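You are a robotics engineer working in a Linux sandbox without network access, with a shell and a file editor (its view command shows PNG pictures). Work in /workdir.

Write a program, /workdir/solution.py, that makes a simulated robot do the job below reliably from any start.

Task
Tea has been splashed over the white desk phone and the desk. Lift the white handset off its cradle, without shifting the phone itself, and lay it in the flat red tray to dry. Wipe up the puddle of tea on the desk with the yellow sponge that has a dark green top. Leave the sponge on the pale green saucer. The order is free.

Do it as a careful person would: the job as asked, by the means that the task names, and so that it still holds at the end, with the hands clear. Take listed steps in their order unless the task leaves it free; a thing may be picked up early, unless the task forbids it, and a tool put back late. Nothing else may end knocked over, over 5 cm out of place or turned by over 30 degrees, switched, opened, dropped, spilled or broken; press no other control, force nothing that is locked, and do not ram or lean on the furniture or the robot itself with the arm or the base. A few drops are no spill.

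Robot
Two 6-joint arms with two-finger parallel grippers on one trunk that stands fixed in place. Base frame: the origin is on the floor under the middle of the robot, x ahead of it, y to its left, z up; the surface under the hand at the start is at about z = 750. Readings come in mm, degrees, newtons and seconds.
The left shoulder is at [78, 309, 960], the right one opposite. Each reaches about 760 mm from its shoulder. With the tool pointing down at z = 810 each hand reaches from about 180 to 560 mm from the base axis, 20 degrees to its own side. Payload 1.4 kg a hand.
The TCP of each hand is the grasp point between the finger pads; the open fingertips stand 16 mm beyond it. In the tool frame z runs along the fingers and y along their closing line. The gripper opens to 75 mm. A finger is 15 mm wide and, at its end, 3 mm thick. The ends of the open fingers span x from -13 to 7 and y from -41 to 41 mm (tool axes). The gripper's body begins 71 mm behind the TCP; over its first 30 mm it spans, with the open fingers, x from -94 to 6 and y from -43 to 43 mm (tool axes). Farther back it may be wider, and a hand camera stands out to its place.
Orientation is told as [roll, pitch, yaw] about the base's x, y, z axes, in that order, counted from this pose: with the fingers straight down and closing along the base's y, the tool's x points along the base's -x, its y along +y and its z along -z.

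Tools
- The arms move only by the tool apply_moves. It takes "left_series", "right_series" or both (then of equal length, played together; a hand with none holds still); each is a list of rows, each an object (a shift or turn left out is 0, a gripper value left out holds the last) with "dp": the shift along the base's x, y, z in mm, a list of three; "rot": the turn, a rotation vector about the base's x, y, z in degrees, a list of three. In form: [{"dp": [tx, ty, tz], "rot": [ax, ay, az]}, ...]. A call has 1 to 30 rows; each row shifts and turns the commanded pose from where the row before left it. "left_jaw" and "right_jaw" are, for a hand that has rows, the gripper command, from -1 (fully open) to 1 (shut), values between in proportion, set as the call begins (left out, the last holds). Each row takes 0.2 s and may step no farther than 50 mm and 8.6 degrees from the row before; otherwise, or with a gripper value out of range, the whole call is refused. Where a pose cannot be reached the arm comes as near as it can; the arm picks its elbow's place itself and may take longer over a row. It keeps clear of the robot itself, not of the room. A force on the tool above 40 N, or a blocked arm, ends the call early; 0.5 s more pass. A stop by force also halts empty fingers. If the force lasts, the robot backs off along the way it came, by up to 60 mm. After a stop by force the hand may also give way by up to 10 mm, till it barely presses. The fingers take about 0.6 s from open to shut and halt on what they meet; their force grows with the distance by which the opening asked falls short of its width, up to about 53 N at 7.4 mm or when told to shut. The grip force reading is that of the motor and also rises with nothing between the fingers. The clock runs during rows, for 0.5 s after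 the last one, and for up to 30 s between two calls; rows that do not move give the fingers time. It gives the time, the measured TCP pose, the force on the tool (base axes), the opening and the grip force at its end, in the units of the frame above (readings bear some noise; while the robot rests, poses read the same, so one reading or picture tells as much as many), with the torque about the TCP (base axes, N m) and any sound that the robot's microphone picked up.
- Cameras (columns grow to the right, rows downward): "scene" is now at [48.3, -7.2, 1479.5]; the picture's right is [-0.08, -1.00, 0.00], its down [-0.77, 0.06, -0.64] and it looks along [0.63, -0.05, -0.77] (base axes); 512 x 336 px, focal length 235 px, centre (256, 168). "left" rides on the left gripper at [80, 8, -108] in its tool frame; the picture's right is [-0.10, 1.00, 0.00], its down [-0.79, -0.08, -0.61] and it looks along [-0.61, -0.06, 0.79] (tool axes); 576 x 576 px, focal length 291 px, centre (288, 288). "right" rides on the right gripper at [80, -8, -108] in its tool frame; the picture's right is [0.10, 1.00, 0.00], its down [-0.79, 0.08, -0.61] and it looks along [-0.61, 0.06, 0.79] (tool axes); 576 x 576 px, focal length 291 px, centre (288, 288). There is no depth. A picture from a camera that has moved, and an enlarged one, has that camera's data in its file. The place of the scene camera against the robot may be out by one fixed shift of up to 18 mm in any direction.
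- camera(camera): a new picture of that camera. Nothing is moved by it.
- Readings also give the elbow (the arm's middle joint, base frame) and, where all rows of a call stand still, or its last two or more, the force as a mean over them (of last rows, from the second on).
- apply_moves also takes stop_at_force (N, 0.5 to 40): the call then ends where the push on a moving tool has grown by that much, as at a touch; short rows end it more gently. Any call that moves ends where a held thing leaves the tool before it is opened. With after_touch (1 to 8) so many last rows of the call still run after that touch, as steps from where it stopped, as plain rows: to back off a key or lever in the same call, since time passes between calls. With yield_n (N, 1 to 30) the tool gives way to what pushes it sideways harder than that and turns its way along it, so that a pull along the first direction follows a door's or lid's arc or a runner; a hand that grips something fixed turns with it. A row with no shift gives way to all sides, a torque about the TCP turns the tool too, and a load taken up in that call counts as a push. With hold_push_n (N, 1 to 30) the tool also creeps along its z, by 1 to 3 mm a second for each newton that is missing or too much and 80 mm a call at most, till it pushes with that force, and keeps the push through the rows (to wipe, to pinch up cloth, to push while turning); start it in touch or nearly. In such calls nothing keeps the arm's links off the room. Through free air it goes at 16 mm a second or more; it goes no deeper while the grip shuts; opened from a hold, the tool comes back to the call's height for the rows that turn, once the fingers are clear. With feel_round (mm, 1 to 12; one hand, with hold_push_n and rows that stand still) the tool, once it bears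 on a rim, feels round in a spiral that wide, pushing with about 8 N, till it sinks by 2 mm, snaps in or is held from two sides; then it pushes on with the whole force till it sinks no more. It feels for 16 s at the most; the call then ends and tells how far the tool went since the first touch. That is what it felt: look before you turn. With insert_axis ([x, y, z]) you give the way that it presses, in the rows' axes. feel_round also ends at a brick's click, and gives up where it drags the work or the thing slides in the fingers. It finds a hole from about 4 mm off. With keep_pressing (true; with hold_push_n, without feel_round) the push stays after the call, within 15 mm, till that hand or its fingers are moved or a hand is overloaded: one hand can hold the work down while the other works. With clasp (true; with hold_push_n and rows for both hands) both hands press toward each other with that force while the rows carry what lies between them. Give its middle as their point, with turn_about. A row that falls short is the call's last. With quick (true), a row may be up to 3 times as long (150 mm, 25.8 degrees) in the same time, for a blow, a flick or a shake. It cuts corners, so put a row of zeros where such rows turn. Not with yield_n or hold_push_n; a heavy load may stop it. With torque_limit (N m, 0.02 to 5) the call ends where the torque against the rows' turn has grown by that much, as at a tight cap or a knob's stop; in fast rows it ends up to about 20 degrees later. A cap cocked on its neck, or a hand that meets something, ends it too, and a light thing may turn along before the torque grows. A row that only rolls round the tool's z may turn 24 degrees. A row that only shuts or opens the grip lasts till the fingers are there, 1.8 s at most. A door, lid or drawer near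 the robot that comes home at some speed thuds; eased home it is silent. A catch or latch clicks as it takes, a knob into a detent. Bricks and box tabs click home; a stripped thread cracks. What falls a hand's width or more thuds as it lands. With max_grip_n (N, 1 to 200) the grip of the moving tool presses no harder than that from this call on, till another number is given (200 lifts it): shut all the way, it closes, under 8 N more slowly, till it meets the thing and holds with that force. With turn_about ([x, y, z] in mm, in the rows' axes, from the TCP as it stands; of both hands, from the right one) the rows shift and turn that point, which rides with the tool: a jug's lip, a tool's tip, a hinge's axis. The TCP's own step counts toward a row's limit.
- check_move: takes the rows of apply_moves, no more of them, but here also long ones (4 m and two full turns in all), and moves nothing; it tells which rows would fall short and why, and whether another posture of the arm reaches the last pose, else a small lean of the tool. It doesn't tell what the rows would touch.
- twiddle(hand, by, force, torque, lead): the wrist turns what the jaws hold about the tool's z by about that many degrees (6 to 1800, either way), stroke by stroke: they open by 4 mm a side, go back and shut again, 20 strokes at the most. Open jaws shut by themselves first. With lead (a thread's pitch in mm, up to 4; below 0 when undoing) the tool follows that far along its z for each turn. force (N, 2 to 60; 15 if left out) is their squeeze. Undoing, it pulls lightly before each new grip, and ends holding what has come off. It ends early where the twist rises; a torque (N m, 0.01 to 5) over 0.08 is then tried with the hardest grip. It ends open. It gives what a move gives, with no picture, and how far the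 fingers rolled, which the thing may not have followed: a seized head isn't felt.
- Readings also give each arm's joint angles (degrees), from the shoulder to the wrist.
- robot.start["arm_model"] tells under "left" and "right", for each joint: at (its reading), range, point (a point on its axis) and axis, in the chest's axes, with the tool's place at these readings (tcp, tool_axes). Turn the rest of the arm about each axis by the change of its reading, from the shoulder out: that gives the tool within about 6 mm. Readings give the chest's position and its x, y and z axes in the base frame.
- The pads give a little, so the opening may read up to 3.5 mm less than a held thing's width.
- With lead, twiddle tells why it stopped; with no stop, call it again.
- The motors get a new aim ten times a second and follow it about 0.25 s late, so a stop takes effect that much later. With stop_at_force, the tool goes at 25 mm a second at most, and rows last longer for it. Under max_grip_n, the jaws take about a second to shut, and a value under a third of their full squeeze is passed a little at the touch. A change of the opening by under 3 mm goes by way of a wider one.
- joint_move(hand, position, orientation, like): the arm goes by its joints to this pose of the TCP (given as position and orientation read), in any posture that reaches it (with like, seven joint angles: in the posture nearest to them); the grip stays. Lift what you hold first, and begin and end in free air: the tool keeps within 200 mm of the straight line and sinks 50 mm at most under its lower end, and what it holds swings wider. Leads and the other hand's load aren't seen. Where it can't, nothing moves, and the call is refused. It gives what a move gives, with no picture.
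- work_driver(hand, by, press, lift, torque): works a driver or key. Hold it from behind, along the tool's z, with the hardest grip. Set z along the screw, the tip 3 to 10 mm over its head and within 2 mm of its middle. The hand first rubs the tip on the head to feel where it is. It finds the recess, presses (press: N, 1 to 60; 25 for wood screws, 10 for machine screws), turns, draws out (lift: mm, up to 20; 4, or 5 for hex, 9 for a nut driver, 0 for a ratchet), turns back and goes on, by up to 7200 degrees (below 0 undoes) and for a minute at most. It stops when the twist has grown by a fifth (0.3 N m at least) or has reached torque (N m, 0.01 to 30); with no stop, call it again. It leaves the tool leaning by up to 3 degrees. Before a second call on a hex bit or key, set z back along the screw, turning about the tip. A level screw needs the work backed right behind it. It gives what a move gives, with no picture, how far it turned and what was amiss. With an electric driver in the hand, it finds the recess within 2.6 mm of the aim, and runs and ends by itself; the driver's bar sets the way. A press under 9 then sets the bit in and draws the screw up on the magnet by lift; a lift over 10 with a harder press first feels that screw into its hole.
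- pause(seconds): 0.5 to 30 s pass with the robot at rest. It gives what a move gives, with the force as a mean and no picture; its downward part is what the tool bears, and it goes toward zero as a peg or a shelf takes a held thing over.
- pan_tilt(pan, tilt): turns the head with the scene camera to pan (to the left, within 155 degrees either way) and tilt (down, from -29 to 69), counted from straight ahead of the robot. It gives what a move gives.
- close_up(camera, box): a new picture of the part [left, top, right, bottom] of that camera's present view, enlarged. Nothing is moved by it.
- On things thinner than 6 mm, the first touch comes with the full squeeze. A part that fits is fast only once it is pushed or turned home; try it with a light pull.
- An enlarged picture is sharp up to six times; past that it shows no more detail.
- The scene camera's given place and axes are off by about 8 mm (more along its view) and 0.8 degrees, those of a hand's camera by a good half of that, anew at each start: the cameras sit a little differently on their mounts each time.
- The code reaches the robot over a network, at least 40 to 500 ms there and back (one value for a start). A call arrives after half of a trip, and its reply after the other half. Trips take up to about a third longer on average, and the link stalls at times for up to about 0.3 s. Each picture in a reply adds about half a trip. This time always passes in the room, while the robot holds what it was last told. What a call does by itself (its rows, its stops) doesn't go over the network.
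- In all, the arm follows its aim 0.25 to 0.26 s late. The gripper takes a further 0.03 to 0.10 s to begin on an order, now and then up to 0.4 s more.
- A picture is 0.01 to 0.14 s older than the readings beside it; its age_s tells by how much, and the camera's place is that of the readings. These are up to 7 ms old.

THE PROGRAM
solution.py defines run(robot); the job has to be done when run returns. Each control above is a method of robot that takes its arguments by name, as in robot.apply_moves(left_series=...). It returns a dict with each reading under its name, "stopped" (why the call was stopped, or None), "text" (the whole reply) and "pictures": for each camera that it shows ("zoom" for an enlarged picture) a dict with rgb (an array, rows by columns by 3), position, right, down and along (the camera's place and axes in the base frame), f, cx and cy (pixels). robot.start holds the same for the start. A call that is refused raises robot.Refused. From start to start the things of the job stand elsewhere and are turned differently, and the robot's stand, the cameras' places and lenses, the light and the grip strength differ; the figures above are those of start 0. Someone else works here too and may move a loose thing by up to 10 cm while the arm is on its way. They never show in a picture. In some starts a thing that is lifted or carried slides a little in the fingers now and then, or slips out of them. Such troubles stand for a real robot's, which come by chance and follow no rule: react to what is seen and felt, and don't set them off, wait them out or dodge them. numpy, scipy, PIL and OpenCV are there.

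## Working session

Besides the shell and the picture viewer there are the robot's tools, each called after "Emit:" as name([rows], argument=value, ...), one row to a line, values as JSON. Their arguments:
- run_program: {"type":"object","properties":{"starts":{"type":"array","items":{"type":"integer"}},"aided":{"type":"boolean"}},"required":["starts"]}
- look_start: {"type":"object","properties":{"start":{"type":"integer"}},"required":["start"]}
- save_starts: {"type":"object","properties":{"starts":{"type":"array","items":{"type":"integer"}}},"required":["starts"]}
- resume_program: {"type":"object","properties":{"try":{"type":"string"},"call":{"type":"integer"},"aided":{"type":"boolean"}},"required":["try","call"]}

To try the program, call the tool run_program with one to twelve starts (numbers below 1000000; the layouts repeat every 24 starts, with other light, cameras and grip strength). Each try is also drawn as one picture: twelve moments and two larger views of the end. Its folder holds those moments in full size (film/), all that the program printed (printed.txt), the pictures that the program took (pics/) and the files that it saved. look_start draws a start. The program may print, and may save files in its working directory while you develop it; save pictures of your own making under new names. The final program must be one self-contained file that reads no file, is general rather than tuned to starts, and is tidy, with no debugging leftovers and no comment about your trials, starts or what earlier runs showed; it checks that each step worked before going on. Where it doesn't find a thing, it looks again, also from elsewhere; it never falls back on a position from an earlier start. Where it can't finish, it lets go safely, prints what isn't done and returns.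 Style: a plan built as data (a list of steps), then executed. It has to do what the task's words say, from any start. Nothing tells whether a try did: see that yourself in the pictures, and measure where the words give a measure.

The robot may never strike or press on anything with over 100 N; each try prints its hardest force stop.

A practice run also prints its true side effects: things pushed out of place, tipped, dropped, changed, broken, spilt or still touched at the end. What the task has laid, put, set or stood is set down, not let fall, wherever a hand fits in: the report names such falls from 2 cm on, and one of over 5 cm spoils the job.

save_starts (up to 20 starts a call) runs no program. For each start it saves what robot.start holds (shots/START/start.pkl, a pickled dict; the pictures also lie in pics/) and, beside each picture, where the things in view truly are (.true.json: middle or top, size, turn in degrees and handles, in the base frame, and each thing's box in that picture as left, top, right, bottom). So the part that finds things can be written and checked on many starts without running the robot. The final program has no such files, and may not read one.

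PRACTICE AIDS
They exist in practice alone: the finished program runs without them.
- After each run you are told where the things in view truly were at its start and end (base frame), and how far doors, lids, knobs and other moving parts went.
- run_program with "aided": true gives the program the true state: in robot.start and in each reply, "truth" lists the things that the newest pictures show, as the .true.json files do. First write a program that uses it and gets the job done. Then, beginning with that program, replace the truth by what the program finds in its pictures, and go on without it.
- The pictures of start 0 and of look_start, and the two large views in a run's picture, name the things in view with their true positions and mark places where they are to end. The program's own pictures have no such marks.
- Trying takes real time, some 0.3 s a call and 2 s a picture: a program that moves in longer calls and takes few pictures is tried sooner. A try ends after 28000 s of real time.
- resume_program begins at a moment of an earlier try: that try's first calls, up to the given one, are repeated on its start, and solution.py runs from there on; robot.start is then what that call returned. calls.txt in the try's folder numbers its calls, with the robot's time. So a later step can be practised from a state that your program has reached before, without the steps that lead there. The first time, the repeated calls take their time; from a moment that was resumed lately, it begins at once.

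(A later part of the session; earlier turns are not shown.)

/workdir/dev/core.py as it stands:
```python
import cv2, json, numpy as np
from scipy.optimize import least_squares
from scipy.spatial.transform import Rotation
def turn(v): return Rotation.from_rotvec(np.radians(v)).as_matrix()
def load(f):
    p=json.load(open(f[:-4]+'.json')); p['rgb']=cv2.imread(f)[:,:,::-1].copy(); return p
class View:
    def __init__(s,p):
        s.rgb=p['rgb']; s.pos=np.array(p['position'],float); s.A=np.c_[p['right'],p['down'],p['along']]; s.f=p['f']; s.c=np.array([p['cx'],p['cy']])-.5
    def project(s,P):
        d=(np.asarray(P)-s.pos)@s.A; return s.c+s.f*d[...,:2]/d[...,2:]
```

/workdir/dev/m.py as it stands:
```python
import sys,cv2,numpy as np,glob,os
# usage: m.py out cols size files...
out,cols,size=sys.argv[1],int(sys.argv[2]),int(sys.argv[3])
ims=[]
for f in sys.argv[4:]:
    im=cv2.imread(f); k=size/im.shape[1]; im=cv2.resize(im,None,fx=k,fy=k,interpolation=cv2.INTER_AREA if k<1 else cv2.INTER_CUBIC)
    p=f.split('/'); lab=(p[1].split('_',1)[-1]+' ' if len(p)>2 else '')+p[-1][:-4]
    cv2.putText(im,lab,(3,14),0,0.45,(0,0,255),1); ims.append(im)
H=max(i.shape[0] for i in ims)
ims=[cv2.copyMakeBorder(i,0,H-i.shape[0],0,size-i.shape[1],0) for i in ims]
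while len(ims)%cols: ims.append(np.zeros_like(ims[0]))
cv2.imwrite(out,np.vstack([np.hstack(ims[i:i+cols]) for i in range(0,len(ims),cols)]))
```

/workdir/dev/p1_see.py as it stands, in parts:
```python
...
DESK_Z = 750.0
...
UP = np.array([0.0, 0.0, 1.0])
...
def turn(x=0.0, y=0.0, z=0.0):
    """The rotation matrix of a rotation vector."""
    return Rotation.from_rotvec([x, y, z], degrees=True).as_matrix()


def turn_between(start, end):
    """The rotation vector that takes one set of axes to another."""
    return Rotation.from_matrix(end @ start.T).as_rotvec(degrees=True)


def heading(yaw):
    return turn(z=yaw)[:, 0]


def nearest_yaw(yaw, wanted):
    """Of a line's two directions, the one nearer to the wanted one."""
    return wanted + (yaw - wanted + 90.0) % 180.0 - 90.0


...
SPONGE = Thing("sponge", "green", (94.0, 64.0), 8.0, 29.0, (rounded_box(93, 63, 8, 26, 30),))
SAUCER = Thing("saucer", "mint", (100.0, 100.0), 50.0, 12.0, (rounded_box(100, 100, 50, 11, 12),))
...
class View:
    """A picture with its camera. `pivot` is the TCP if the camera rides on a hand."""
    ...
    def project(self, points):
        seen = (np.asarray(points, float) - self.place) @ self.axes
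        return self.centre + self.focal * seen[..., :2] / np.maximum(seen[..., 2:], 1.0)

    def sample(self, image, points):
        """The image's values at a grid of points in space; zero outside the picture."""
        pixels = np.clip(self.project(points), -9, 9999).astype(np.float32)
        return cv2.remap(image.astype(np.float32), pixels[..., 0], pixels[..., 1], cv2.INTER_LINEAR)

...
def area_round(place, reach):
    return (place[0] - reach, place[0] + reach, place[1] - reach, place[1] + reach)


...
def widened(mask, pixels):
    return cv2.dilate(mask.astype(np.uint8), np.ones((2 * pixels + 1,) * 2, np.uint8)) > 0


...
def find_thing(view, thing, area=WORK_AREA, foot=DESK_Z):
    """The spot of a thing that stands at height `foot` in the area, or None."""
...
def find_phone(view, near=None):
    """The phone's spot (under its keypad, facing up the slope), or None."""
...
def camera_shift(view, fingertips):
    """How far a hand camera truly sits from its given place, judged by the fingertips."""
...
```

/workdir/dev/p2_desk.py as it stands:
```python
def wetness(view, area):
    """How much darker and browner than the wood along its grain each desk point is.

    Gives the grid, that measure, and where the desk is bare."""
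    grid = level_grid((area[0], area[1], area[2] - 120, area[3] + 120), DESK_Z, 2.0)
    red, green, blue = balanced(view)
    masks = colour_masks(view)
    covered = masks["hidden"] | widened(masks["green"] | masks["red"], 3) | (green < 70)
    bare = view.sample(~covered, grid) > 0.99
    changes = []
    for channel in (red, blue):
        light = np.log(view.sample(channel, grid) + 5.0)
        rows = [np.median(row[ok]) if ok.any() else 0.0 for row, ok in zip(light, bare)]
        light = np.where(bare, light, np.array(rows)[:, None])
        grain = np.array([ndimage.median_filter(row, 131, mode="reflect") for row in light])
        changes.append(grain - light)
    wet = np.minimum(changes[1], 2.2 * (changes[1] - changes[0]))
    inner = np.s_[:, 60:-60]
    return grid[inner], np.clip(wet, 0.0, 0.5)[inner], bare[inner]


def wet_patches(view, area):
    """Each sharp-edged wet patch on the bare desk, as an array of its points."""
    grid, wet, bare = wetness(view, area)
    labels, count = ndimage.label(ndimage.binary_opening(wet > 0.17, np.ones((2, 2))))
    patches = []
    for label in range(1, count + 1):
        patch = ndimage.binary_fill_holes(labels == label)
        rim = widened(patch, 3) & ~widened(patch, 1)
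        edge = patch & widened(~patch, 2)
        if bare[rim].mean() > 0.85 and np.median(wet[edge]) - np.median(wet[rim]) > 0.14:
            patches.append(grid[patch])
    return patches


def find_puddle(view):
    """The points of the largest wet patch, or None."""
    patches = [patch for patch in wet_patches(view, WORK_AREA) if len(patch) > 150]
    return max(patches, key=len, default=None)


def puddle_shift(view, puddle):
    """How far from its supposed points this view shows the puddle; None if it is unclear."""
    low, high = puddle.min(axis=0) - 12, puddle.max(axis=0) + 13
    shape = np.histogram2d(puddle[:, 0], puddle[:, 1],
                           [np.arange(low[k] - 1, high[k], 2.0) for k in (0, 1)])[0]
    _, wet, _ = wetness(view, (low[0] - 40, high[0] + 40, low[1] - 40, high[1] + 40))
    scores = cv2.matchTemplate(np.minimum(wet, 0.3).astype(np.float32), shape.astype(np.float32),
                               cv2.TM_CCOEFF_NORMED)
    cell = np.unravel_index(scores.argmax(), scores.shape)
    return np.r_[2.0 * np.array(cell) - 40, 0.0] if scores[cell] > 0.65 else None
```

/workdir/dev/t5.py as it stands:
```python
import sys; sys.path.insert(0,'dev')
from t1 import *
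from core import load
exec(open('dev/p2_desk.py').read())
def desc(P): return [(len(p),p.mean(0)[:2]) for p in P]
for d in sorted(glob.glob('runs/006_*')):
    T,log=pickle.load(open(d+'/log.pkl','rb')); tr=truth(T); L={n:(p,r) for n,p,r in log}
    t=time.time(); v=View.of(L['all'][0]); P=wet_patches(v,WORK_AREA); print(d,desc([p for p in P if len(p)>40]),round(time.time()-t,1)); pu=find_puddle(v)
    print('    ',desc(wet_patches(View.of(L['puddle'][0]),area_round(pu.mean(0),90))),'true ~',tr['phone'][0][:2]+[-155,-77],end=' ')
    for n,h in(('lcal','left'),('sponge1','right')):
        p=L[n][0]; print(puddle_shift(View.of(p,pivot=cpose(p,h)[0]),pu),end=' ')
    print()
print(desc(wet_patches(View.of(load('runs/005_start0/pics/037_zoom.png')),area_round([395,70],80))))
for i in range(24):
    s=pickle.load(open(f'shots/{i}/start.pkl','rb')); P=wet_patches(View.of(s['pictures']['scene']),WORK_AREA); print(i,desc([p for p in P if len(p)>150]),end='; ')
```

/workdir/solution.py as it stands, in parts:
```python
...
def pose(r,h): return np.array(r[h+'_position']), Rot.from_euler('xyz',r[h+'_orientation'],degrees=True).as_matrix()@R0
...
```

View /workdir/dev/a.png

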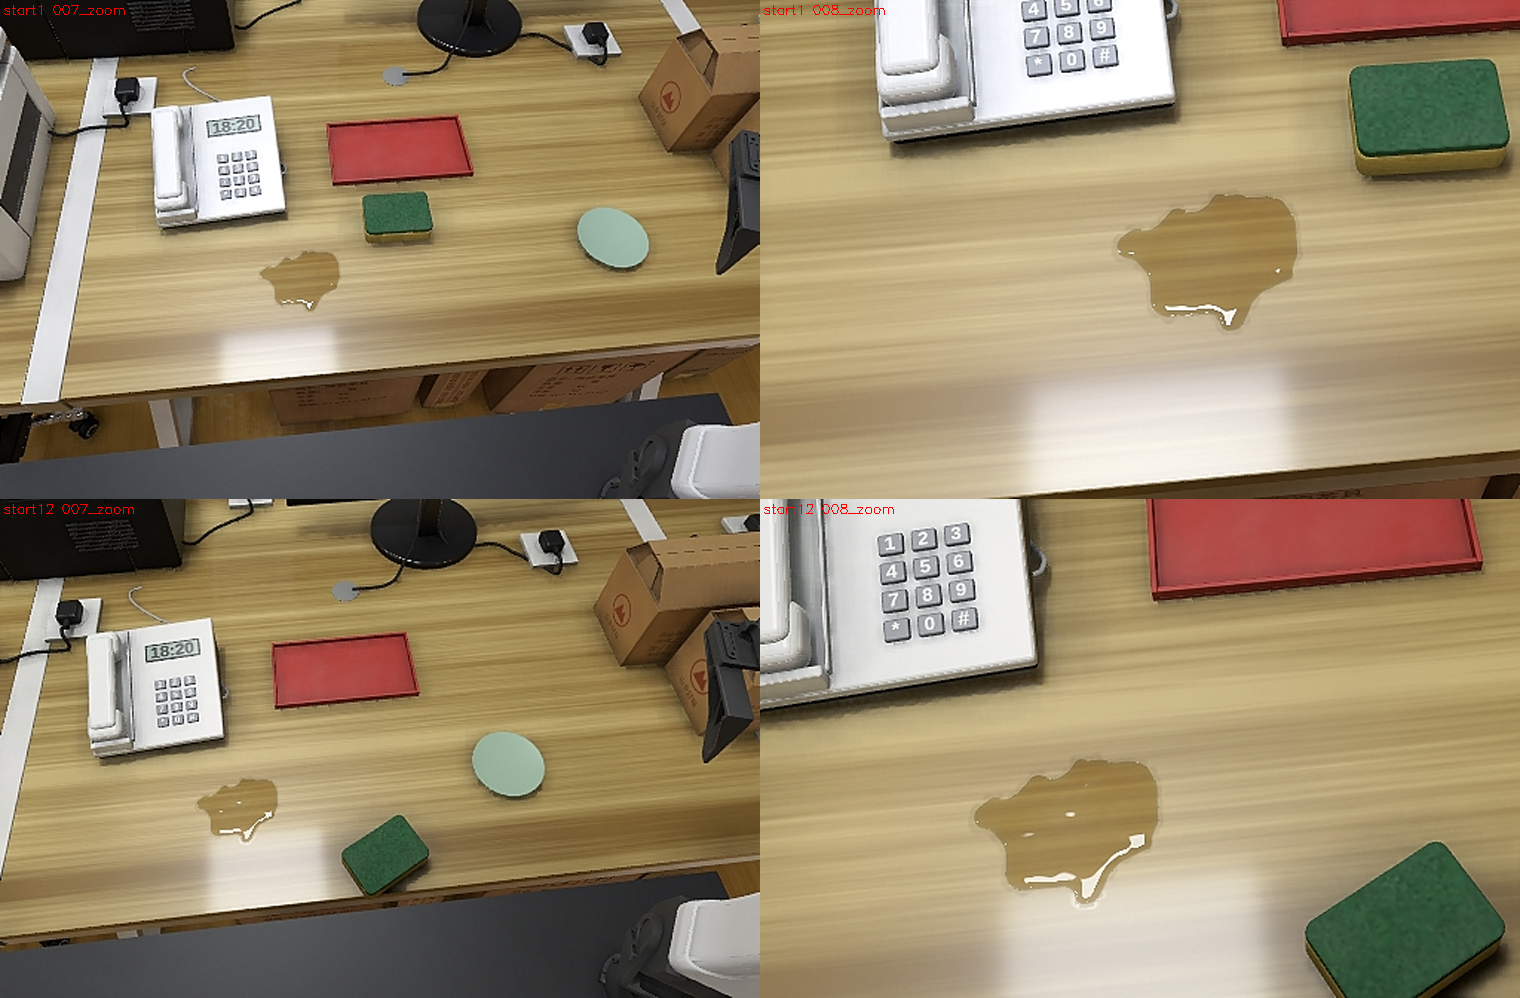

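```bash
cd /workdir; python3 - <<'E'
s=open('dev/p2_desk.py').read()
s=s.replace('''    Gives the grid, that measure, and where the desk is bare."""''','''    Gives the grid, that measure, and where bare wood shows."""''')
s=s.replace('''    covered = masks["hidden"] | widened(masks["green"] | masks["red"], 3) | (green < 70)
    bare = view.sample(~covered, grid) > 0.99
''','''    covered = masks["hidden"] | widened(masks["green"] | masks["red"], 3) | (green < 70) | (blue > 0.9 * red)
    bare = view.sample(~covered, grid) > 0.99
''')
s=s.replace("bare[rim].mean() > 0.85","bare[rim].mean() > 0.7")
open('dev/p2_desk.py','w').write(s)
E
python3 dev/t5.py
```

```text
runs/006_start1 [(63, array([ 221.9, -106.1])), (105, array([332.2, 387.5])), (1618, array([378.4,   8.2])), (942, array([ 375.8, -546.9])), (48, array([362.2, 388.6]))] 0.6
     [(1613, array([378.6,   7.6]))] true ~ [390.3   0.8] [ -4. -24.   0.] [  6. -14.   0.] 
runs/006_start12 [(70, array([ 189. , -541.2])), (1506, array([345.4,  96.2])), (41, array([ 602.3, -545.3])), (510, array([ 658.8, -538.4])), (128, array([ 658.7, -568.2]))] 0.3
     [(4, array([298.4,  83.2])), (1462, array([345.9,  96.1])), (4, array([306.4,  79.2])), (4, array([312.4,  75.2])), (4, array([320.4,  61.2]))] true ~ [340.3 100.8] [12.  2.  0.] None 
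runs/006_start15 [(89, array([ 182. , -535.3])), (490, array([211.5, 232.7])), (131, array([225.4,  76.2])), (105, array([337.1, 385.8])), (1507, array([389.1,  10.9]))] 0.3
     [(1531, array([388.8,  10.6]))] true ~ [390.3   0.8] [ -6. -20.   0.] [-4. -8.  0.] 
runs/006_start16 [(73, array([ 175.8, -534.2])), (329, array([208.4, 282.6])), (187, array([ 223.9, -554.7])), (1448, array([384.1, 105.1])), (48, array([ 425.3, -573.1])), (278, array([ 472.4, -572. ])), (123, array([ 682.2, -507.7]))] 0.3
     [(4, array([339.1,  90.1])), (1463, array([383.4, 105.1])), (4, array([347.1,  86.1]))] true ~ [390.3 100.8] [ 28. -24.   0.] None 
runs/006_start2 [(42, array([ 189., -550.])), (409, array([220.3, 270.6])), (157, array([225.6, 171. ])), (54, array([237.6, 117.1])), (1547, array([401.1,  95.7])), (151, array([ 704.2, -537.7]))] 0.3
     [(25, array([361.8,  77.1])), (1545, array([400.7,  95.7]))] true ~ [390.3 100.8] [-16.  -2.   0.] None 
runs/006_start3 [(74, array([177.3, 333. ])), (288, array([211. , 261.8])), (62, array([217. ,  95.2])), (79, array([ 227.9, -563.7])), (1539, array([384.7,  67. ])), (54, array([ 350.6, -470.9])), (464, array([ 601.7, -562.5])), (153, array([ 661.9, -555.4])), (243, array([ 697.9, -566.3]))] 0.4
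     [(1589, array([383.5,  65.9])), (8, array([340.9,  66.7]))] true ~ [390.3  50.8] [ 22. -28.   0.] None 
runs/006_start5 [(60, array([ 189., -541.])), (123, array([274.8, 377.1])), (56, array([288.2,   4. ])), (1258, array([328.2,  -3. ])), (50, array([349.3, 374.3])), (146, array([399.5, 365.7])), (74, array([655.9, 367. ]))] 0.3
     [(1442, array([324.5,  -5.4])), (4, array([283.2, -92. ])), (4, array([291.2, -90. ]))] true ~ [340.3   0.8] [ 26. -12.   0.] [ -8. -16.   0.] 
runs/006_start7 [(83, array([ 189.9, -153.1])), (102, array([215.4, 161.7])), (218, array([206.5, 338.3])), (375, array([217. , 252.8])), (1459, array([386.1,  50.3])), (454, array([ 587.1, -559.9])), (396, array([ 669.3, -560. ]))] 0.3
     [(1489, array([385.4,  50.2]))] true ~ [390.3  50.8] [-22.   6.   0.] [ 32. -24.   0.] 
[(87, array([362.7,  54.1])), (431, array([399. ,  97.2]))]
0 [(200, array([220.1, 348.8])), (1542, array([403.5,  59.9]))]; 1 [(1635, array([388.4,  11.9]))]; 2 [(344, array([222.7, 279.2])), (1580, array([401.6,  95.8])), (923, array([ 614. , -549.1])), (623, array([ 709.5, -556.6]))]; 3 [(360, array([207.3, 265.6])), (1202, array([398.1,  68. ])), (153, array([ 574.8, -556. ]))]; 4 [(211, array([197.1, 321.7])), (186, array([ 313.2, -258.3])), (1468, array([379. ,  31.1]))]; 5 [(841, array([331.1,   9.4])), (173, array([400.6, 368.7]))]; 6 [(377, array([216.2, 290.9])), (866, array([404. ,  96.7])), (1059, array([ 587.5, -539.3]))]; 7 [(316, array([220.6, 267.1])), (1438, array([385.2,  50.9])), (734, array([ 578.4, -556.5]))]; 8 [(192, array([207.4, 298.8])), (360, array([221.8, 216.7])), (178, array([231.9,  53.9])), (1502, array([390.4, -14.7])), (1178, array([ 433.4, -524.1]))]; 9 [(201, array([211.6, 321.1])), (181, array([225.8, 144.1])), (351, array([225.8, 240.8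])), (1314, array([394.4,  42.3]))]; 10 [(230, array([213.1, 341.9])), (331, array([221.2, 255.6])), (1169, array([392.2,  56.1]))]; 11 [(173, array([202. , 323.6])), (413, array([217.5, 245.1])), (1379, array([389.1,  39.1])), (480, array([ 603.9, -572.1]))]; 12 [(1588, array([347.4,  87.9])), (900, array([ 555.8, -540.9]))]; 13 [(449, array([214.1, 292.2])), (1398, array([396.6, 110.8])), (1456, array([ 597.5, -537.7]))]; 14 [(173, array([207.4, 335.4])), (294, array([217.1, 249.5])), (1393, array([385.1,  42.3]))]; 15 [(165, array([ 197.6, -187.7])), (1487, array([390.6,  12.8]))]; 16 [(179, array([215.6, 293.5])), (1393, array([383.9, 103.9])), (517, array([ 573.8, -514.2]))]; 17 [(1711, array([326.8,   1.9])), (315, array([ 368.7, -324.2]))]; 18 [(373, array([220. , 254.5])), (200, array([205.9, 337.3])), (1530, array([386.5,  54.6]))]; 19 [(289, array([221.4, 250.7])), (1263, array([394.8,  49.1])), (967, array([ 639.6, -567.8]))]; 20 [(241, array([ 195.7, -185.2])), (202, array([ 248.2, -252.5])), (1489, array([391.2,  34.4]))]; 21 [(398, array([ 324.1, -167.3])), (1321, array([350.9,  97.1]))]; 22 [(1391, array([400.4,  88.2])), (1621, array([ 613.5, -535.9]))]; 23 [(382, array([217.3, 223.9])), (1494, array([387.5, -16.8])), (208, array([ 454.3, -439.5]))]; 
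```

```bash
cd /workdir; ls runs/005_start0/film runs/006_start1/film; cat runs/005_start0/calls.txt | cut -c1-150 | head -50; cat dev/geo.py | head -40; cat dev/k3.py
```

```text
runs/005_start0/film:
00_0s.png
01_4s.png
02_4s.png
03_10s.png
04_16s.png
05_16s.png
06_21s.png
07_21s.png
08_29s.png
09_34s.png
10_34s.png
11_34s.png

runs/006_start1/film:
00_0s.png
01_5s.png
02_5s.png
03_7s.png
04_14s.png
05_14s.png
06_21s.png
07_21s.png
08_27s.png
09_33s.png
10_33s.png
11_38s.png
1 2.3 s apply_moves
2 3.1 s apply_moves
3 4.4 s pan_tilt
4 4.5 s camera
5 4.7 s close_up
6 7.4 s apply_moves
7 8.9 s apply_moves
8 9.0 s camera
9 10.4 s apply_moves
10 10.5 s camera
11 11.8 s apply_moves
12 12.0 s camera
13 13.1 s apply_moves
14 14.6 s apply_moves
15 15.7 s apply_moves
16 15.9 s camera
17 16.8 s apply_moves
18 17.0 s camera
19 19.5 s apply_moves
20 21.1 s apply_moves
21 22.2 s apply_moves
22 23.0 s apply_moves
23 23.9 s apply_moves
24 24.8 s apply_moves
25 25.6 s apply_moves
26 25.7 s camera
27 25.9 s close_up
28 28.5 s apply_moves
29 28.7 s camera
30 30.4 s apply_moves
31 33.7 s apply_moves
32 33.8 s close_up
import sys; sys.path.insert(0,'dev')
from core import *
P='runs/004_start0/pics/'
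F=turn([0,0,3])@turn([0,-13,0])   # columns: along, left, normal
# true key tops
keys={(1,1):(572,151,796),(1,0):(574,130,796),(1,-1):(575,109,797),(0,1):(553,149,791),(0,0):(555,128,792),(0,-1):(556,107,792),(-1,1):(535,148,787),(-1,0):(536,127,788),(-1,-1):(537,106,788),(-2,1):(516,147,783),(-2,0):(517,126,783),(-2,-1):(518,105,784)}
K=np.array(list(keys.values()),float); ij=np.array(list(keys)); c=K.mean(0); L=(K-c)@F
print(c,np.linalg.lstsq(np.c_[ij,np.ones(12)],L,rcond=None)[0].round(2)); H=np.array([569,225,811.]); print('handset in face frame',(H-c)@F)
def flat(v,o,F,res=.5,ext=(-70,150,-70,140)):
    a,b=np.meshgrid(np.arange(ext[1],ext[0],-res),np.arange(ext[3],ext[2],-res),indexing='ij')
    px=v.project(o+a[...,None]*F[:,0]+b[...,None]*F[:,1]).astype(np.float32)
    return cv2.remap(v.rgb,px[...,0],px[...,1],cv2.INTER_CUBIC)
ims=[]
for n in ('005_zoom','013_left','015_left'):
    v=View(load(P+n+'.png')); im=flat(v,c,F)[:,:,::-1].copy()
    for a in range(-60,150,20): cv2.line(im,(0,(150-a)*2),(8,(150-a)*2),(0,0,255))
    for l in L: cv2.circle(im,(int((140-l[1])*2),int((150-l[0])*2)),2,(0,0,255),-1)
    ims.append(im)
cv2.imwrite('dev/a.png',np.hstack(ims))
import sys; sys.path.insert(0,'dev')
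from kin import *
np.set_printoptions(precision=0,suppress=True,linewidth=200)
s=pickle.load(open('shots/0/start.pkl','rb'))
L,Rr=Arm(s,'left'),Arm(s,'right')
def rad(p): return np.degrees(np.arctan2(p[1]+300,p[0]-60))
for lean in (20,30):
  print('lean',lean)
  for p in ([245,-89,778],[480,-100,778],[480,-100,850],[560,-60,778],[340,-220,778],[250,-220,850],[420,150,775],[440,100,775],[308,-361,790],[529,-276,790]):
    out=[]
    for d in (-90,0,90):
        q,e=Rr.ik(np.array(p),tool(rad(p)+d,lean)); out.append(f'{q} {e:.0f}')
    print(p,*out,sep=' | ')
```

```bash
cd /workdir; python3 dev/m.py dev/a.png 2 760 runs/005_start0/film/07_21s.png runs/005_start0/film/09_34s.png runs/006_start1/film/09_33s.png runs/006_start1/film/11_38s.png; python3 - <<'E'
import pickle,json,numpy as np
for i in range(24):
    T={}
    for c in('scene','left','right'):
        for t in json.load(open(f'shots/{i}/pics/000_{c}.true.json'))['things']: T[t['name']]=t
    S=T['sponge']; co=np.array(S['corners']); e=co[1]-co[0]; e2=co[2]-co[1]; e=e if np.hypot(*e[:2])>np.hypot(*e2[:2]) else e2
    print(i,'tray',T['void card tray']['centre'][:2],'saucer',T.get('saucer',{}).get('centre'),'sponge',S['centre'][:2],round(np.degrees(np.arctan2(e[1],e[0]))%180))
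E
```

```text
0 tray [600.0, -120.0] saucer [477.0, -310.0, 756.0] sponge [474.0, -108.0] 69
1 tray [600.0, -170.0] saucer [409.0, -453.0, 756.0] sponge [466.0, -146.0] 89
2 tray [600.0, -70.0] saucer [393.0, -300.0, 756.0] sponge [388.0, -154.0] 125
3 tray [600.0, -120.0] saucer [324.0, -397.0, 756.0] sponge [341.0, -88.0] 66
4 tray [600.0, -120.0] saucer [361.0, -312.0, 756.0] sponge [299.0, -159.0] 37
5 tray [550.0, -170.0] saucer [456.0, -403.0, 756.0] sponge [290.0, -131.0] 17
6 tray [600.0, -70.0] saucer [388.0, -260.0, 756.0] sponge [353.0, -44.0] 138
7 tray [600.0, -120.0] saucer [399.0, -330.0, 756.0] sponge [438.0, -157.0] 10
8 tray [600.0, -170.0] saucer [424.0, -391.0, 756.0] sponge [337.0, -210.0] 95
9 tray [600.0, -120.0] saucer [308.0, -361.0, 756.0] sponge [298.0, -61.0] 77
10 tray [600.0, -120.0] saucer [454.0, -325.0, 756.0] sponge [396.0, -100.0] 157
11 tray [600.0, -120.0] saucer [523.0, -354.0, 756.0] sponge [409.0, -141.0] 10
12 tray [550.0, -70.0] saucer [359.0, -281.0, 756.0] sponge [245.0, -89.0] 117
13 tray [600.0, -70.0] saucer [434.0, -297.0, 756.0] sponge [337.0, -109.0] 140
14 tray [600.0, -120.0] saucer [368.0, -361.0, 756.0] sponge [333.0, -91.0] 132
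15 tray [600.0, -170.0] saucer [522.0, -385.0, 756.0] sponge [451.0, -135.0] 41
16 tray [600.0, -70.0] saucer [529.0, -276.0, 756.0] sponge [341.0, -163.0] 48
17 tray [550.0, -170.0] saucer [334.0, -418.0, 756.0] sponge [332.0, -201.0] 81
18 tray [600.0, -120.0] saucer [432.0, -419.0, 756.0] sponge [350.0, -154.0] 121
19 tray [600.0, -120.0] saucer [339.0, -264.0, 756.0] sponge [443.0, -94.0] 142
20 tray [600.0, -120.0] saucer [378.0, -273.0, 756.0] sponge [457.0, -110.0] 52
21 tray [550.0, -70.0] saucer [355.0, -248.0, 756.0] sponge [376.0, -109.0] 153
22 tray [600.0, -70.0] saucer [323.0, -320.0, 756.0] sponge [419.0, -72.0] 59
23 tray [600.0, -170.0] saucer [509.0, -374.0, 756.0] sponge [369.0, -222.0] 163
```

View /workdir/dev/a.png

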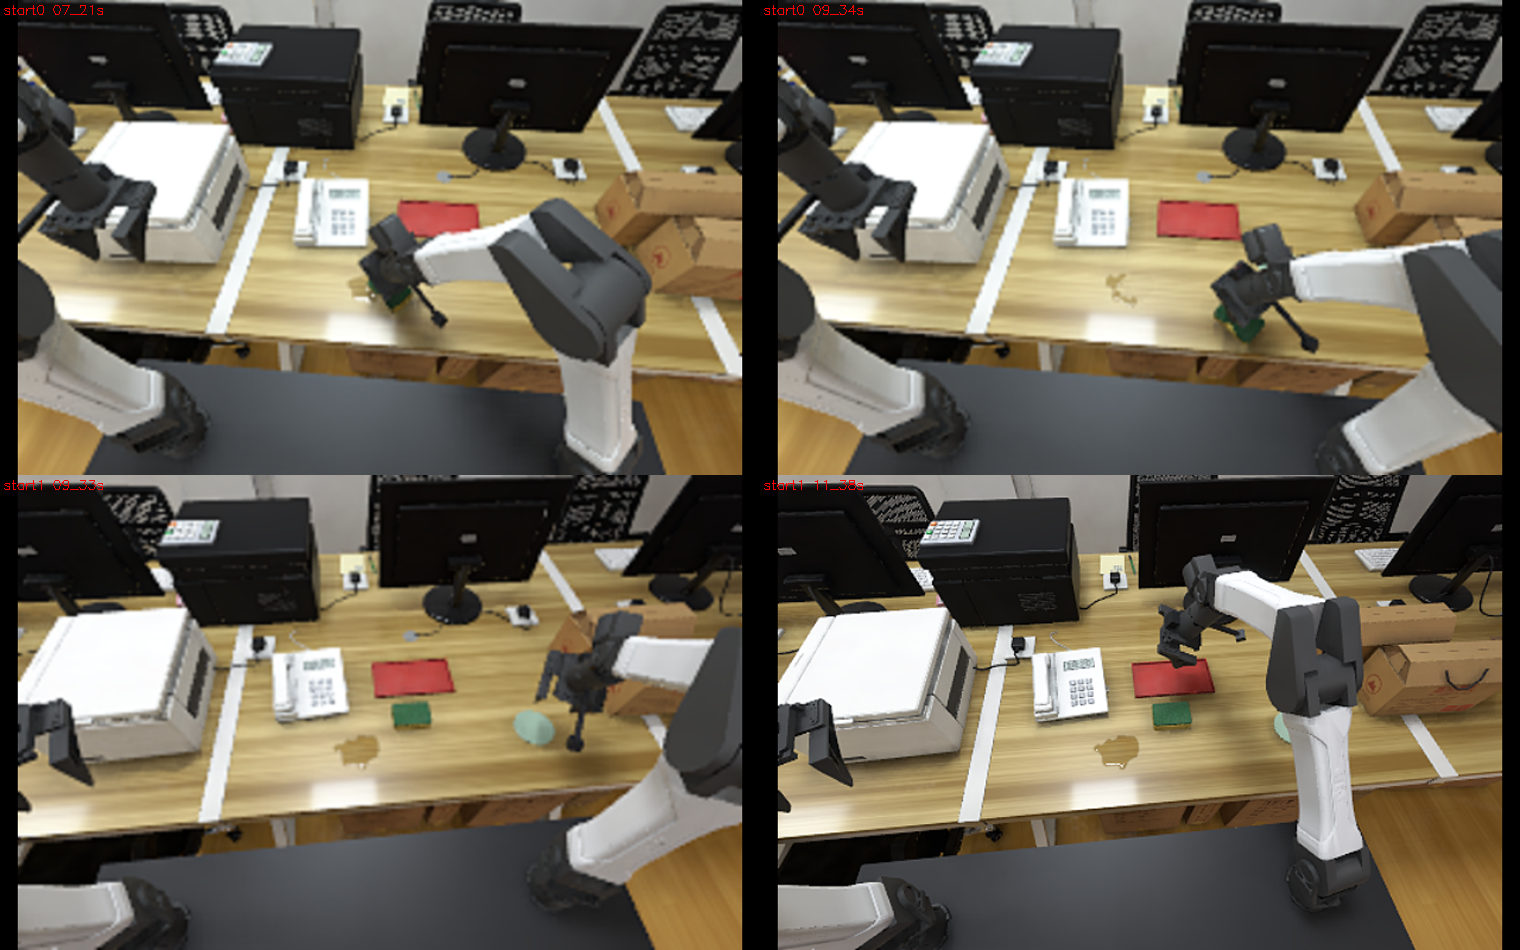

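```bash
cd /workdir; cat > dev/p3_hand.py <<'E'


# ---------------------------------------------------------------- the hands

OPEN_GAP = 75.0
FINGERS_DOWN = np.diag([-1.0, 1.0, -1.0])
OPEN_FINGERTIPS = np.array([[4.5, -39.3, 16.0], [4.5, 39.3, 16.0]])   # in the tool's axes
SHOULDERS = {"left": np.array([60.0, 300.0]), "right": np.array([60.0, -300.0])}


class Trouble(Exception):
    """Something did not go as planned; the step may be tried afresh."""


@dataclass(frozen=True)
class Pose:
    """A place of the TCP, the hand's heading, its lean along that and its roll about it."""
    place: np.ndarray
    yaw: float
    lean: float
    roll: float = 0.0

    @staticmethod
    def of(numbers):
        return Pose(np.array(numbers[:3], float), *numbers[3:])

    @property
    def numbers(self):
        return np.r_[self.place, self.yaw, self.lean, self.roll]

    @property
    def axes(self):
        return turn(z=self.yaw) @ turn(x=self.roll) @ turn(y=-self.lean) @ FINGERS_DOWN

    def shifted(self, shift):
        return replace(self, place=self.place + shift)

    def at_height(self, z):
        return replace(self, place=np.r_[self.place[:2], z])


def rows_through(poses, step):
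    """The rows of apply_moves that lead from the first pose through the others."""
    rows = []
    for start, end in zip(poses, poses[1:]):
        change = end.numbers - start.numbers
        count = int(max(np.linalg.norm(change[:3]) / step, np.abs(change[3:]).sum() / 7.0)) + 1
        way = [Pose.of(numbers) for numbers in np.linspace(start.numbers, end.numbers, count + 1)]
        rows += [{"dp": (b.place - a.place).tolist(), "rot": turn_between(a.axes, b.axes).tolist()}
                 for a, b in zip(way, way[1:])]
    return rows


class Hand:
    """One arm: where it is, where it was last sent, what it sees and what it holds."""

    def __init__(self, robot, side):
        self.robot, self.side = robot, side
        self.note(robot.start)
        self.aim = self.pose
        self.load = None
        self.mount_shifts = []
        self.brightest = np.zeros(1, np.float32)
        if side in robot.start["pictures"]:
            self.view_of(robot.start["pictures"][side])

    def note(self, reply):
        turned = Rotation.from_euler("xyz", reply[f"{self.side}_orientation"], degrees=True)
        yaw, roll, pitch = turned.as_euler("ZXY", degrees=True)
        self.pose = Pose(np.array(reply[f"{self.side}_position"], float), yaw, -pitch, roll)
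        self.gap = reply[f"{self.side}_finger_gap"]

    def bearing(self, place):
        """The heading in which the arm reaches out to a place."""
        x, y = place[:2] - SHOULDERS[self.side]
        return np.degrees(np.arctan2(y, x))

    def play(self, rows, **options):
        """Run rows; gives the reason if they were stopped."""
        for first in range(0, len(rows), 30):
            reply = self.robot.apply_moves(**{f"{self.side}_series": rows[first:first + 30]}, **options)
            self.note(reply)
            if reply["stopped"] or "hold_push_n" in options:
                self.aim = self.pose
            if reply["stopped"]:
                return reply["stopped"]
        return None

    def follow(self, poses, step=35.0, **options):
        """Go through the poses; gives the reason if the hand was stopped on the way."""
        rows = rows_through([self.aim, *poses], step)
        self.aim = poses[-1]
        return self.play(rows, **options)

    def move(self, *poses, step=35.0):
        """Go through the poses in free air."""
        stopped = self.follow(poses, step)
        if stopped:
            raise Trouble(f"the {self.side} hand was stopped: {stopped}")
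        if np.linalg.norm(self.pose.place - poses[-1].place) > 25.0:
            self.aim = self.pose
            raise Trouble(f"the {self.side} hand fell short of its aim")

    def aim_for(self, pose):
        """The aim that brings the hand to a pose if it trails as much as it does now."""
        return Pose.of(pose.numbers + self.aim.numbers - self.pose.numbers)

    def settle(self, pose, tolerance=1.0):
        """Make up for the soft joints until the hand reads the pose."""
        for _ in range(4):
            if np.abs(pose.numbers - self.pose.numbers).max() < tolerance:
                return
            self.follow([self.aim_for(pose)])

    def feel_to(self, pose, force=10.0):
        """Go slowly to a pose, or until something is touched; tells whether it was."""
        return bool(self.follow([self.aim_for(pose)], step=5.0, stop_at_force=force))

    def open(self, gap=OPEN_GAP):
        self.load = None
        self.play([{"dp": [0, 0, 0]}], **{f"{self.side}_jaw": 1.0 - 2.0 * gap / OPEN_GAP})

    def shut(self, force):
        self.play([{"dp": [0, 0, 0]}] * 3, max_grip_n=force, **{f"{self.side}_jaw": 1.0})

    def reaches(self, pose):
        report = self.robot.check_move(**{f"{self.side}_series": [
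            {"dp": (pose.place - self.aim.place).tolist(), "rot": turn_between(self.aim.axes, pose.axes).tolist()}]})
        return report

    def view_of(self, picture):
        """The hand camera's view. Open fingertips in it tell how the camera truly sits."""
        place, axes = self.pose.place, self.pose.axes
        if self.gap > OPEN_GAP - 0.7 and len(self.mount_shifts) < 5:
            view = View.of(picture)
            self.brightest = np.maximum(self.brightest, view.rgb)
            shift = camera_shift(replace(view, rgb=self.brightest), place + OPEN_FINGERTIPS @ axes.T)
            if shift is not None:
                self.mount_shifts.append(shift @ axes)
        shift = np.median(self.mount_shifts[-3:], axis=0) if self.mount_shifts else np.zeros(3)
        return View.of(picture, axes @ shift, place)

    def look(self):
        return self.view_of(self.robot.camera(camera=self.side)["pictures"][self.side])
E
cat > dev/shim.py <<'E'


# ---- development shim
import pickle as _pickle, time as _time
np.set_printoptions(precision=1, suppress=True, linewidth=200)
_LOG = open("log.txt", "w")
_TRUTH = {}


def say(*a):
    print(*a, file=_LOG, flush=True)


def _tr(r):
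    out = []
    for t in r.get("truth") or []:
        n = t["name"]
        if n in ("sponge", "saucer", "void card tray", "cordless phone handset", "desk phone five key") or "spill" in n or "tea" in n:
            _TRUTH[n] = t
            out.append(f"{n.split()[-1]}={t.get('centre')}" + (f" y{t['yaw']} t{t.get('tilt')}" if "yaw" in t and n != "saucer" else "") + (f" top{t['top_z']}" if "top_z" in t else ""))
    return " ".join(out)


class _Spy:
    def __init__(self, robot):
        self._r = robot
        self.start = robot.start
        self.Refused = robot.Refused
        self.n = 0
        _tr(robot.start)

    def __getattr__(self, name):
        f = getattr(self._r, name)

        def call(**kw):
            self.n += 1
            try:
                r = f(**kw)
            except Exception as e:
                say(self.n, name, "REFUSED", e)
                raise
            short = {k: (f"{len(v)}r {np.sum([x.get('dp', [0, 0, 0]) for x in v], axis=0)}" if k.endswith("series") else v) for k, v in kw.items()}
            line = f"{self.n} {name} " + " ".join(f"{k}={v}" for k, v in short.items())
            for h in ("left", "right"):
                if h + "_series" in kw and h + "_position" in r:
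                    e = Rotation.from_euler("xyz", r[h + "_orientation"], degrees=True).as_euler("ZXY", degrees=True)
                    line += f" -> t{r['time']} {np.array(r[h + '_position'])} {np.array([e[0], -e[2], e[1]])} F{r[h + '_contact_force']} gap{r[h + '_finger_gap']} f{r[h + '_finger_force']}"
            if r.get("stopped"):
                line += " STOP " + str(r["stopped"])
            extra = [l for l in r.get("text", "").splitlines() if not l.startswith(("time", "left_", "right_", "chest", "head")) and l.strip()]
            if name in ("apply_moves", "check_move") and extra:
                line += " TEXT " + " | ".join(extra)[:400]
            if name in ("camera", "close_up"):
                line += " " + _tr(r)
            say(line)
            return r
        return call


def _traced(name):
    f = globals()[name]

    def g(*a, **k):
        r = f(*a, **k)
        tag = " ".join(x.name for x in a if isinstance(x, Thing))
        say("     ", name, tag, (r.place, round(r.yaw, 1)) if isinstance(r, Spot) else (f"{len(r)} pts {r.mean(0)}" if isinstance(r, np.ndarray) and r.ndim == 2 and len(r) else r))
        return r
    globals()[name] = g


for _n in ("find_thing", "find_phone", "find_puddle", "puddle_shift", "find_handset", "tea_left"):
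    if _n in globals():
        _traced(_n)
_run = run


def run(robot):
    _run(_Spy(robot))
E
python3 - <<'E'
s=open('/workdir/dev/p2_desk.py').read()
a=s.index('def find_puddle'); b=s.index('def puddle_shift')
s=s[:a]+'''def find_puddle(view, phone):
    """The points of the largest wet patch round about the phone, or None."""
    patches = wet_patches(view, area_round(phone.place, 340.0))
    return max((patch for patch in patches if len(patch) > 300 and np.std(patch[:, :2], axis=0).min() > 10),
               key=len, default=None)


'''+s[b:]
open('/workdir/dev/p2_desk.py','w').write(s)
E
cat > dev/x1.py <<'E'


def overview(robot, area):
    view = View.of(robot.camera(camera="scene")["pictures"]["scene"])
    corners = view.project([[x, y, z] for x in area[:2] for y in area[2:] for z in (DESK_Z, DESK_Z + 50)])
    box = np.clip(np.r_[corners.min(axis=0), corners.max(axis=0)], 0, view.rgb.shape[1::-1] * 2)
    return View.of(robot.close_up(camera="scene", box=[int(v) for v in box])["pictures"]["zoom"])


def run(robot):
    left, right = Hand(robot, "left"), Hand(robot, "right")
    left.move(Pose(left.pose.place * [1, 1, 0] + [-20, 0, 1000], 0, 5), Pose(np.array([230., 420, 1010]), 20, 0))
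    right.move(Pose(np.array([230., -420, 1010]), -20, 0))
    robot.pan_tilt(pan=-6, tilt=58)
    view = overview(robot, (190, 720, -540, 360))
    phone = find_phone(view); sponge = find_thing(view, SPONGE); saucer = find_thing(view, SAUCER); puddle = find_puddle(view, phone)
    for lean, roll in ((25, 0), (25, -6), (25, -12)):
        r = right.reaches(Pose(np.array([595., -120, 780]), 85, lean, roll)); say({k: v for k, v in r.items() if k != "truth"})
    c = puddle.mean(0); yaw = right.bearing(c)
    p = Pose(c + 60 * UP - 15 * heading(yaw), yaw, 20)
    right.move(p.shifted(70 * UP), p)
    shift = puddle_shift(right.look(), puddle)
    right.move(p.shifted(70 * UP))
    for h in (110, 62, 62, 54):
        g = Pose(sponge.place + h * UP - 3 * heading(nearest_yaw(sponge.yaw, right.bearing(sponge.place))), nearest_yaw(sponge.yaw, right.bearing(sponge.place)), 28)
        if h == 110: right.move(g)
        right.settle(g)
        sponge = find_thing(right.look(), SPONGE, area_round(sponge.place, 160))
    say('mount', right.mount_shifts)
    g = Pose(sponge.place + 27 * UP - 3 * heading(g.yaw), nearest_yaw(sponge.yaw, g.yaw), 28)
    right.settle(g.shifted(24 * UP))
    right.feel_to(g)
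    right.settle(g)
    find_thing(right.look(), SPONGE, area_round(sponge.place, 160))
    for f in (5, 8, 12, 16):
        right.shut(f); right.shut(f)
        right.look()
    right.move(g.shifted(35 * UP))
    find_thing(right.look(), SPONGE, area_round(sponge.place, 100), foot=right.pose.place[2] - 27)
E
cat > dev/mk.sh <<'E'
#!/bin/bash
# usage: mk.sh parts... ; builds solution.py with the shim
cd /workdir; cat dev/p1_see.py dev/p2_desk.py dev/p3_hand.py "$@" dev/shim.py > solution.py; python3 -c "import ast;ast.parse(open('solution.py').read())"
E
chmod +x dev/mk.sh; dev/mk.sh dev/x1.py
```

```text
(no output)
```

Emit:
run_program(starts=[0], aided=true)

```text
start 0: the program ran to its end; ended at 47 s after 44 calls; force stops 0; side effects: sponge is still touched; sponge was laid on the spill, not wiped over it; picture: runs/007_start0/film.png
truly, at the start (base frame, mm): cordless phone handset middle [569.0, 225.0, 811.0], turned -87.0 degrees; void card tray bed top [600.0, -120.0, 754.0], turned -90.0 degrees; sponge middle [474.0, -108.0, 766.0]; saucer middle [477.0, -310.0, 756.0], turned 61.0 degrees; white printer scanner lid middle [570.0, 558.0, 921.0], turned to -0.0 degrees (shut 0.0, open 80.0); white printer middle [568.0, 578.0, 841.0], turned -178.0 degrees; void card tray middle [600.0, -120.0, 756.0], turned -90.0 degrees; desk phone hash key middle [518.0, 105.0, 784.0], slid to -0.0 (shut 0.0, open 2.0); desk phone nine key middle [537.0, 106.0, 788.0], slid to -0.0 (shut 0.0, open 2.0); desk phone zero key middle [517.0, 126.0, 783.0], slid to -0.0 (shut 0.0, open 2.0); desk phone six key middle [556.0, 107.0, 792.0], slid to -0.0 (shut 0.0, open 2.0); desk phone eight key middle [536.0, 127.0, 788.0], slid to -0.0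 (shut 0.0, open 2.0); desk phone star key middle [516.0, 147.0, 783.0], slid to -0.0 (shut 0.0, open 2.0); desk phone three key middle [575.0, 109.0, 797.0], slid to -0.0 (shut 0.0, open 2.0); desk phone five key middle [555.0, 128.0, 792.0], slid to -0.0 (shut 0.0, open 2.0); desk phone seven key middle [535.0, 148.0, 787.0], slid to -0.0 (shut 0.0, open 2.0)
truly, at the end (base frame, mm): cordless phone handset middle [569.0, 225.0, 811.0], turned -87.0 degrees; void card tray bed top [600.0, -120.0, 754.0], turned -90.0 degrees; sponge middle [468.0, -109.0, 791.0]; saucer middle [477.0, -310.0, 756.0], turned 61.0 degrees; void card tray middle [600.0, -120.0, 756.0], turned -90.0 degrees; desk phone hash key middle [518.0, 105.0, 784.0], slid to -0.0 (shut 0.0, open 2.0); desk phone nine key middle [537.0, 106.0, 788.0], slid to -0.0 (shut 0.0, open 2.0); desk phone six key middle [556.0, 107.0, 792.0], slid to -0.0 (shut 0.0, open 2.0); desk phone zero key middle [517.0, 126.0, 783.0], slid to -0.0 (shut 0.0, open 2.0); desk phone three key middle [575.0, 109.0, 797.0], slid to -0.0 (shut 0.0, open 2.0); desk phone eight key middle [536.0, 127.0, 788.0], slid to -0.0 (shut 0.0, open 2.0); desk phone five key middle [555.0, 128.0, 792.0], slid to -0.0 (shut 0.0, open 2.0); desk phone two key middle [574.0, 130.0, 796.0], slid to -0.0 (shut 0.0, open 2.0); desk phone star key middle [516.0, 147.0, 783.0], slid to -0.0 (shut 0.0, open 2.0); desk phone seven key middle [535.0, 148.0, 787.0], slid to -0.0 (shut 0.0, open 2.0); desk phone four key middle [553.0, 149.0, 791.0], slid to -0.0 (shut 0.0, open 2.0)
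truly, parts that move: white printer scanner lid turns from 0 (shut) to 80 (open) degrees: -0 at the start, -0 to -0 on the way, -0 at the end; desk phone hash key slides from 0 (shut) to 2 (open) mm: -0 at the start, -0 to -0 on the way, -0 at the end; desk phone nine key slides from 0 (shut) to 2 (open) mm: -0 at the start, -0 to -0 on the way, -0 at the end; desk phone zero key slides from 0 (shut) to 2 (open) mm: -0 at the start, -0 to -0 on the way, -0 at the end; desk phone six key slides from 0 (shut) to 2 (open) mm: -0 at the start, -0 to -0 on the way, -0 at the end; desk phone eight key slides from 0 (shut) to 2 (open) mm: -0 at the start, -0 to -0 on the way, -0 at the end; desk phone star key slides from 0 (shut) to 2 (open) mm: -0 at the start, -0 to -0 on the way, -0 at the end; desk phone three key slides from 0 (shut) to 2 (open) mm: -0 at the start, -0 to -0 on the way, -0 at the end
```

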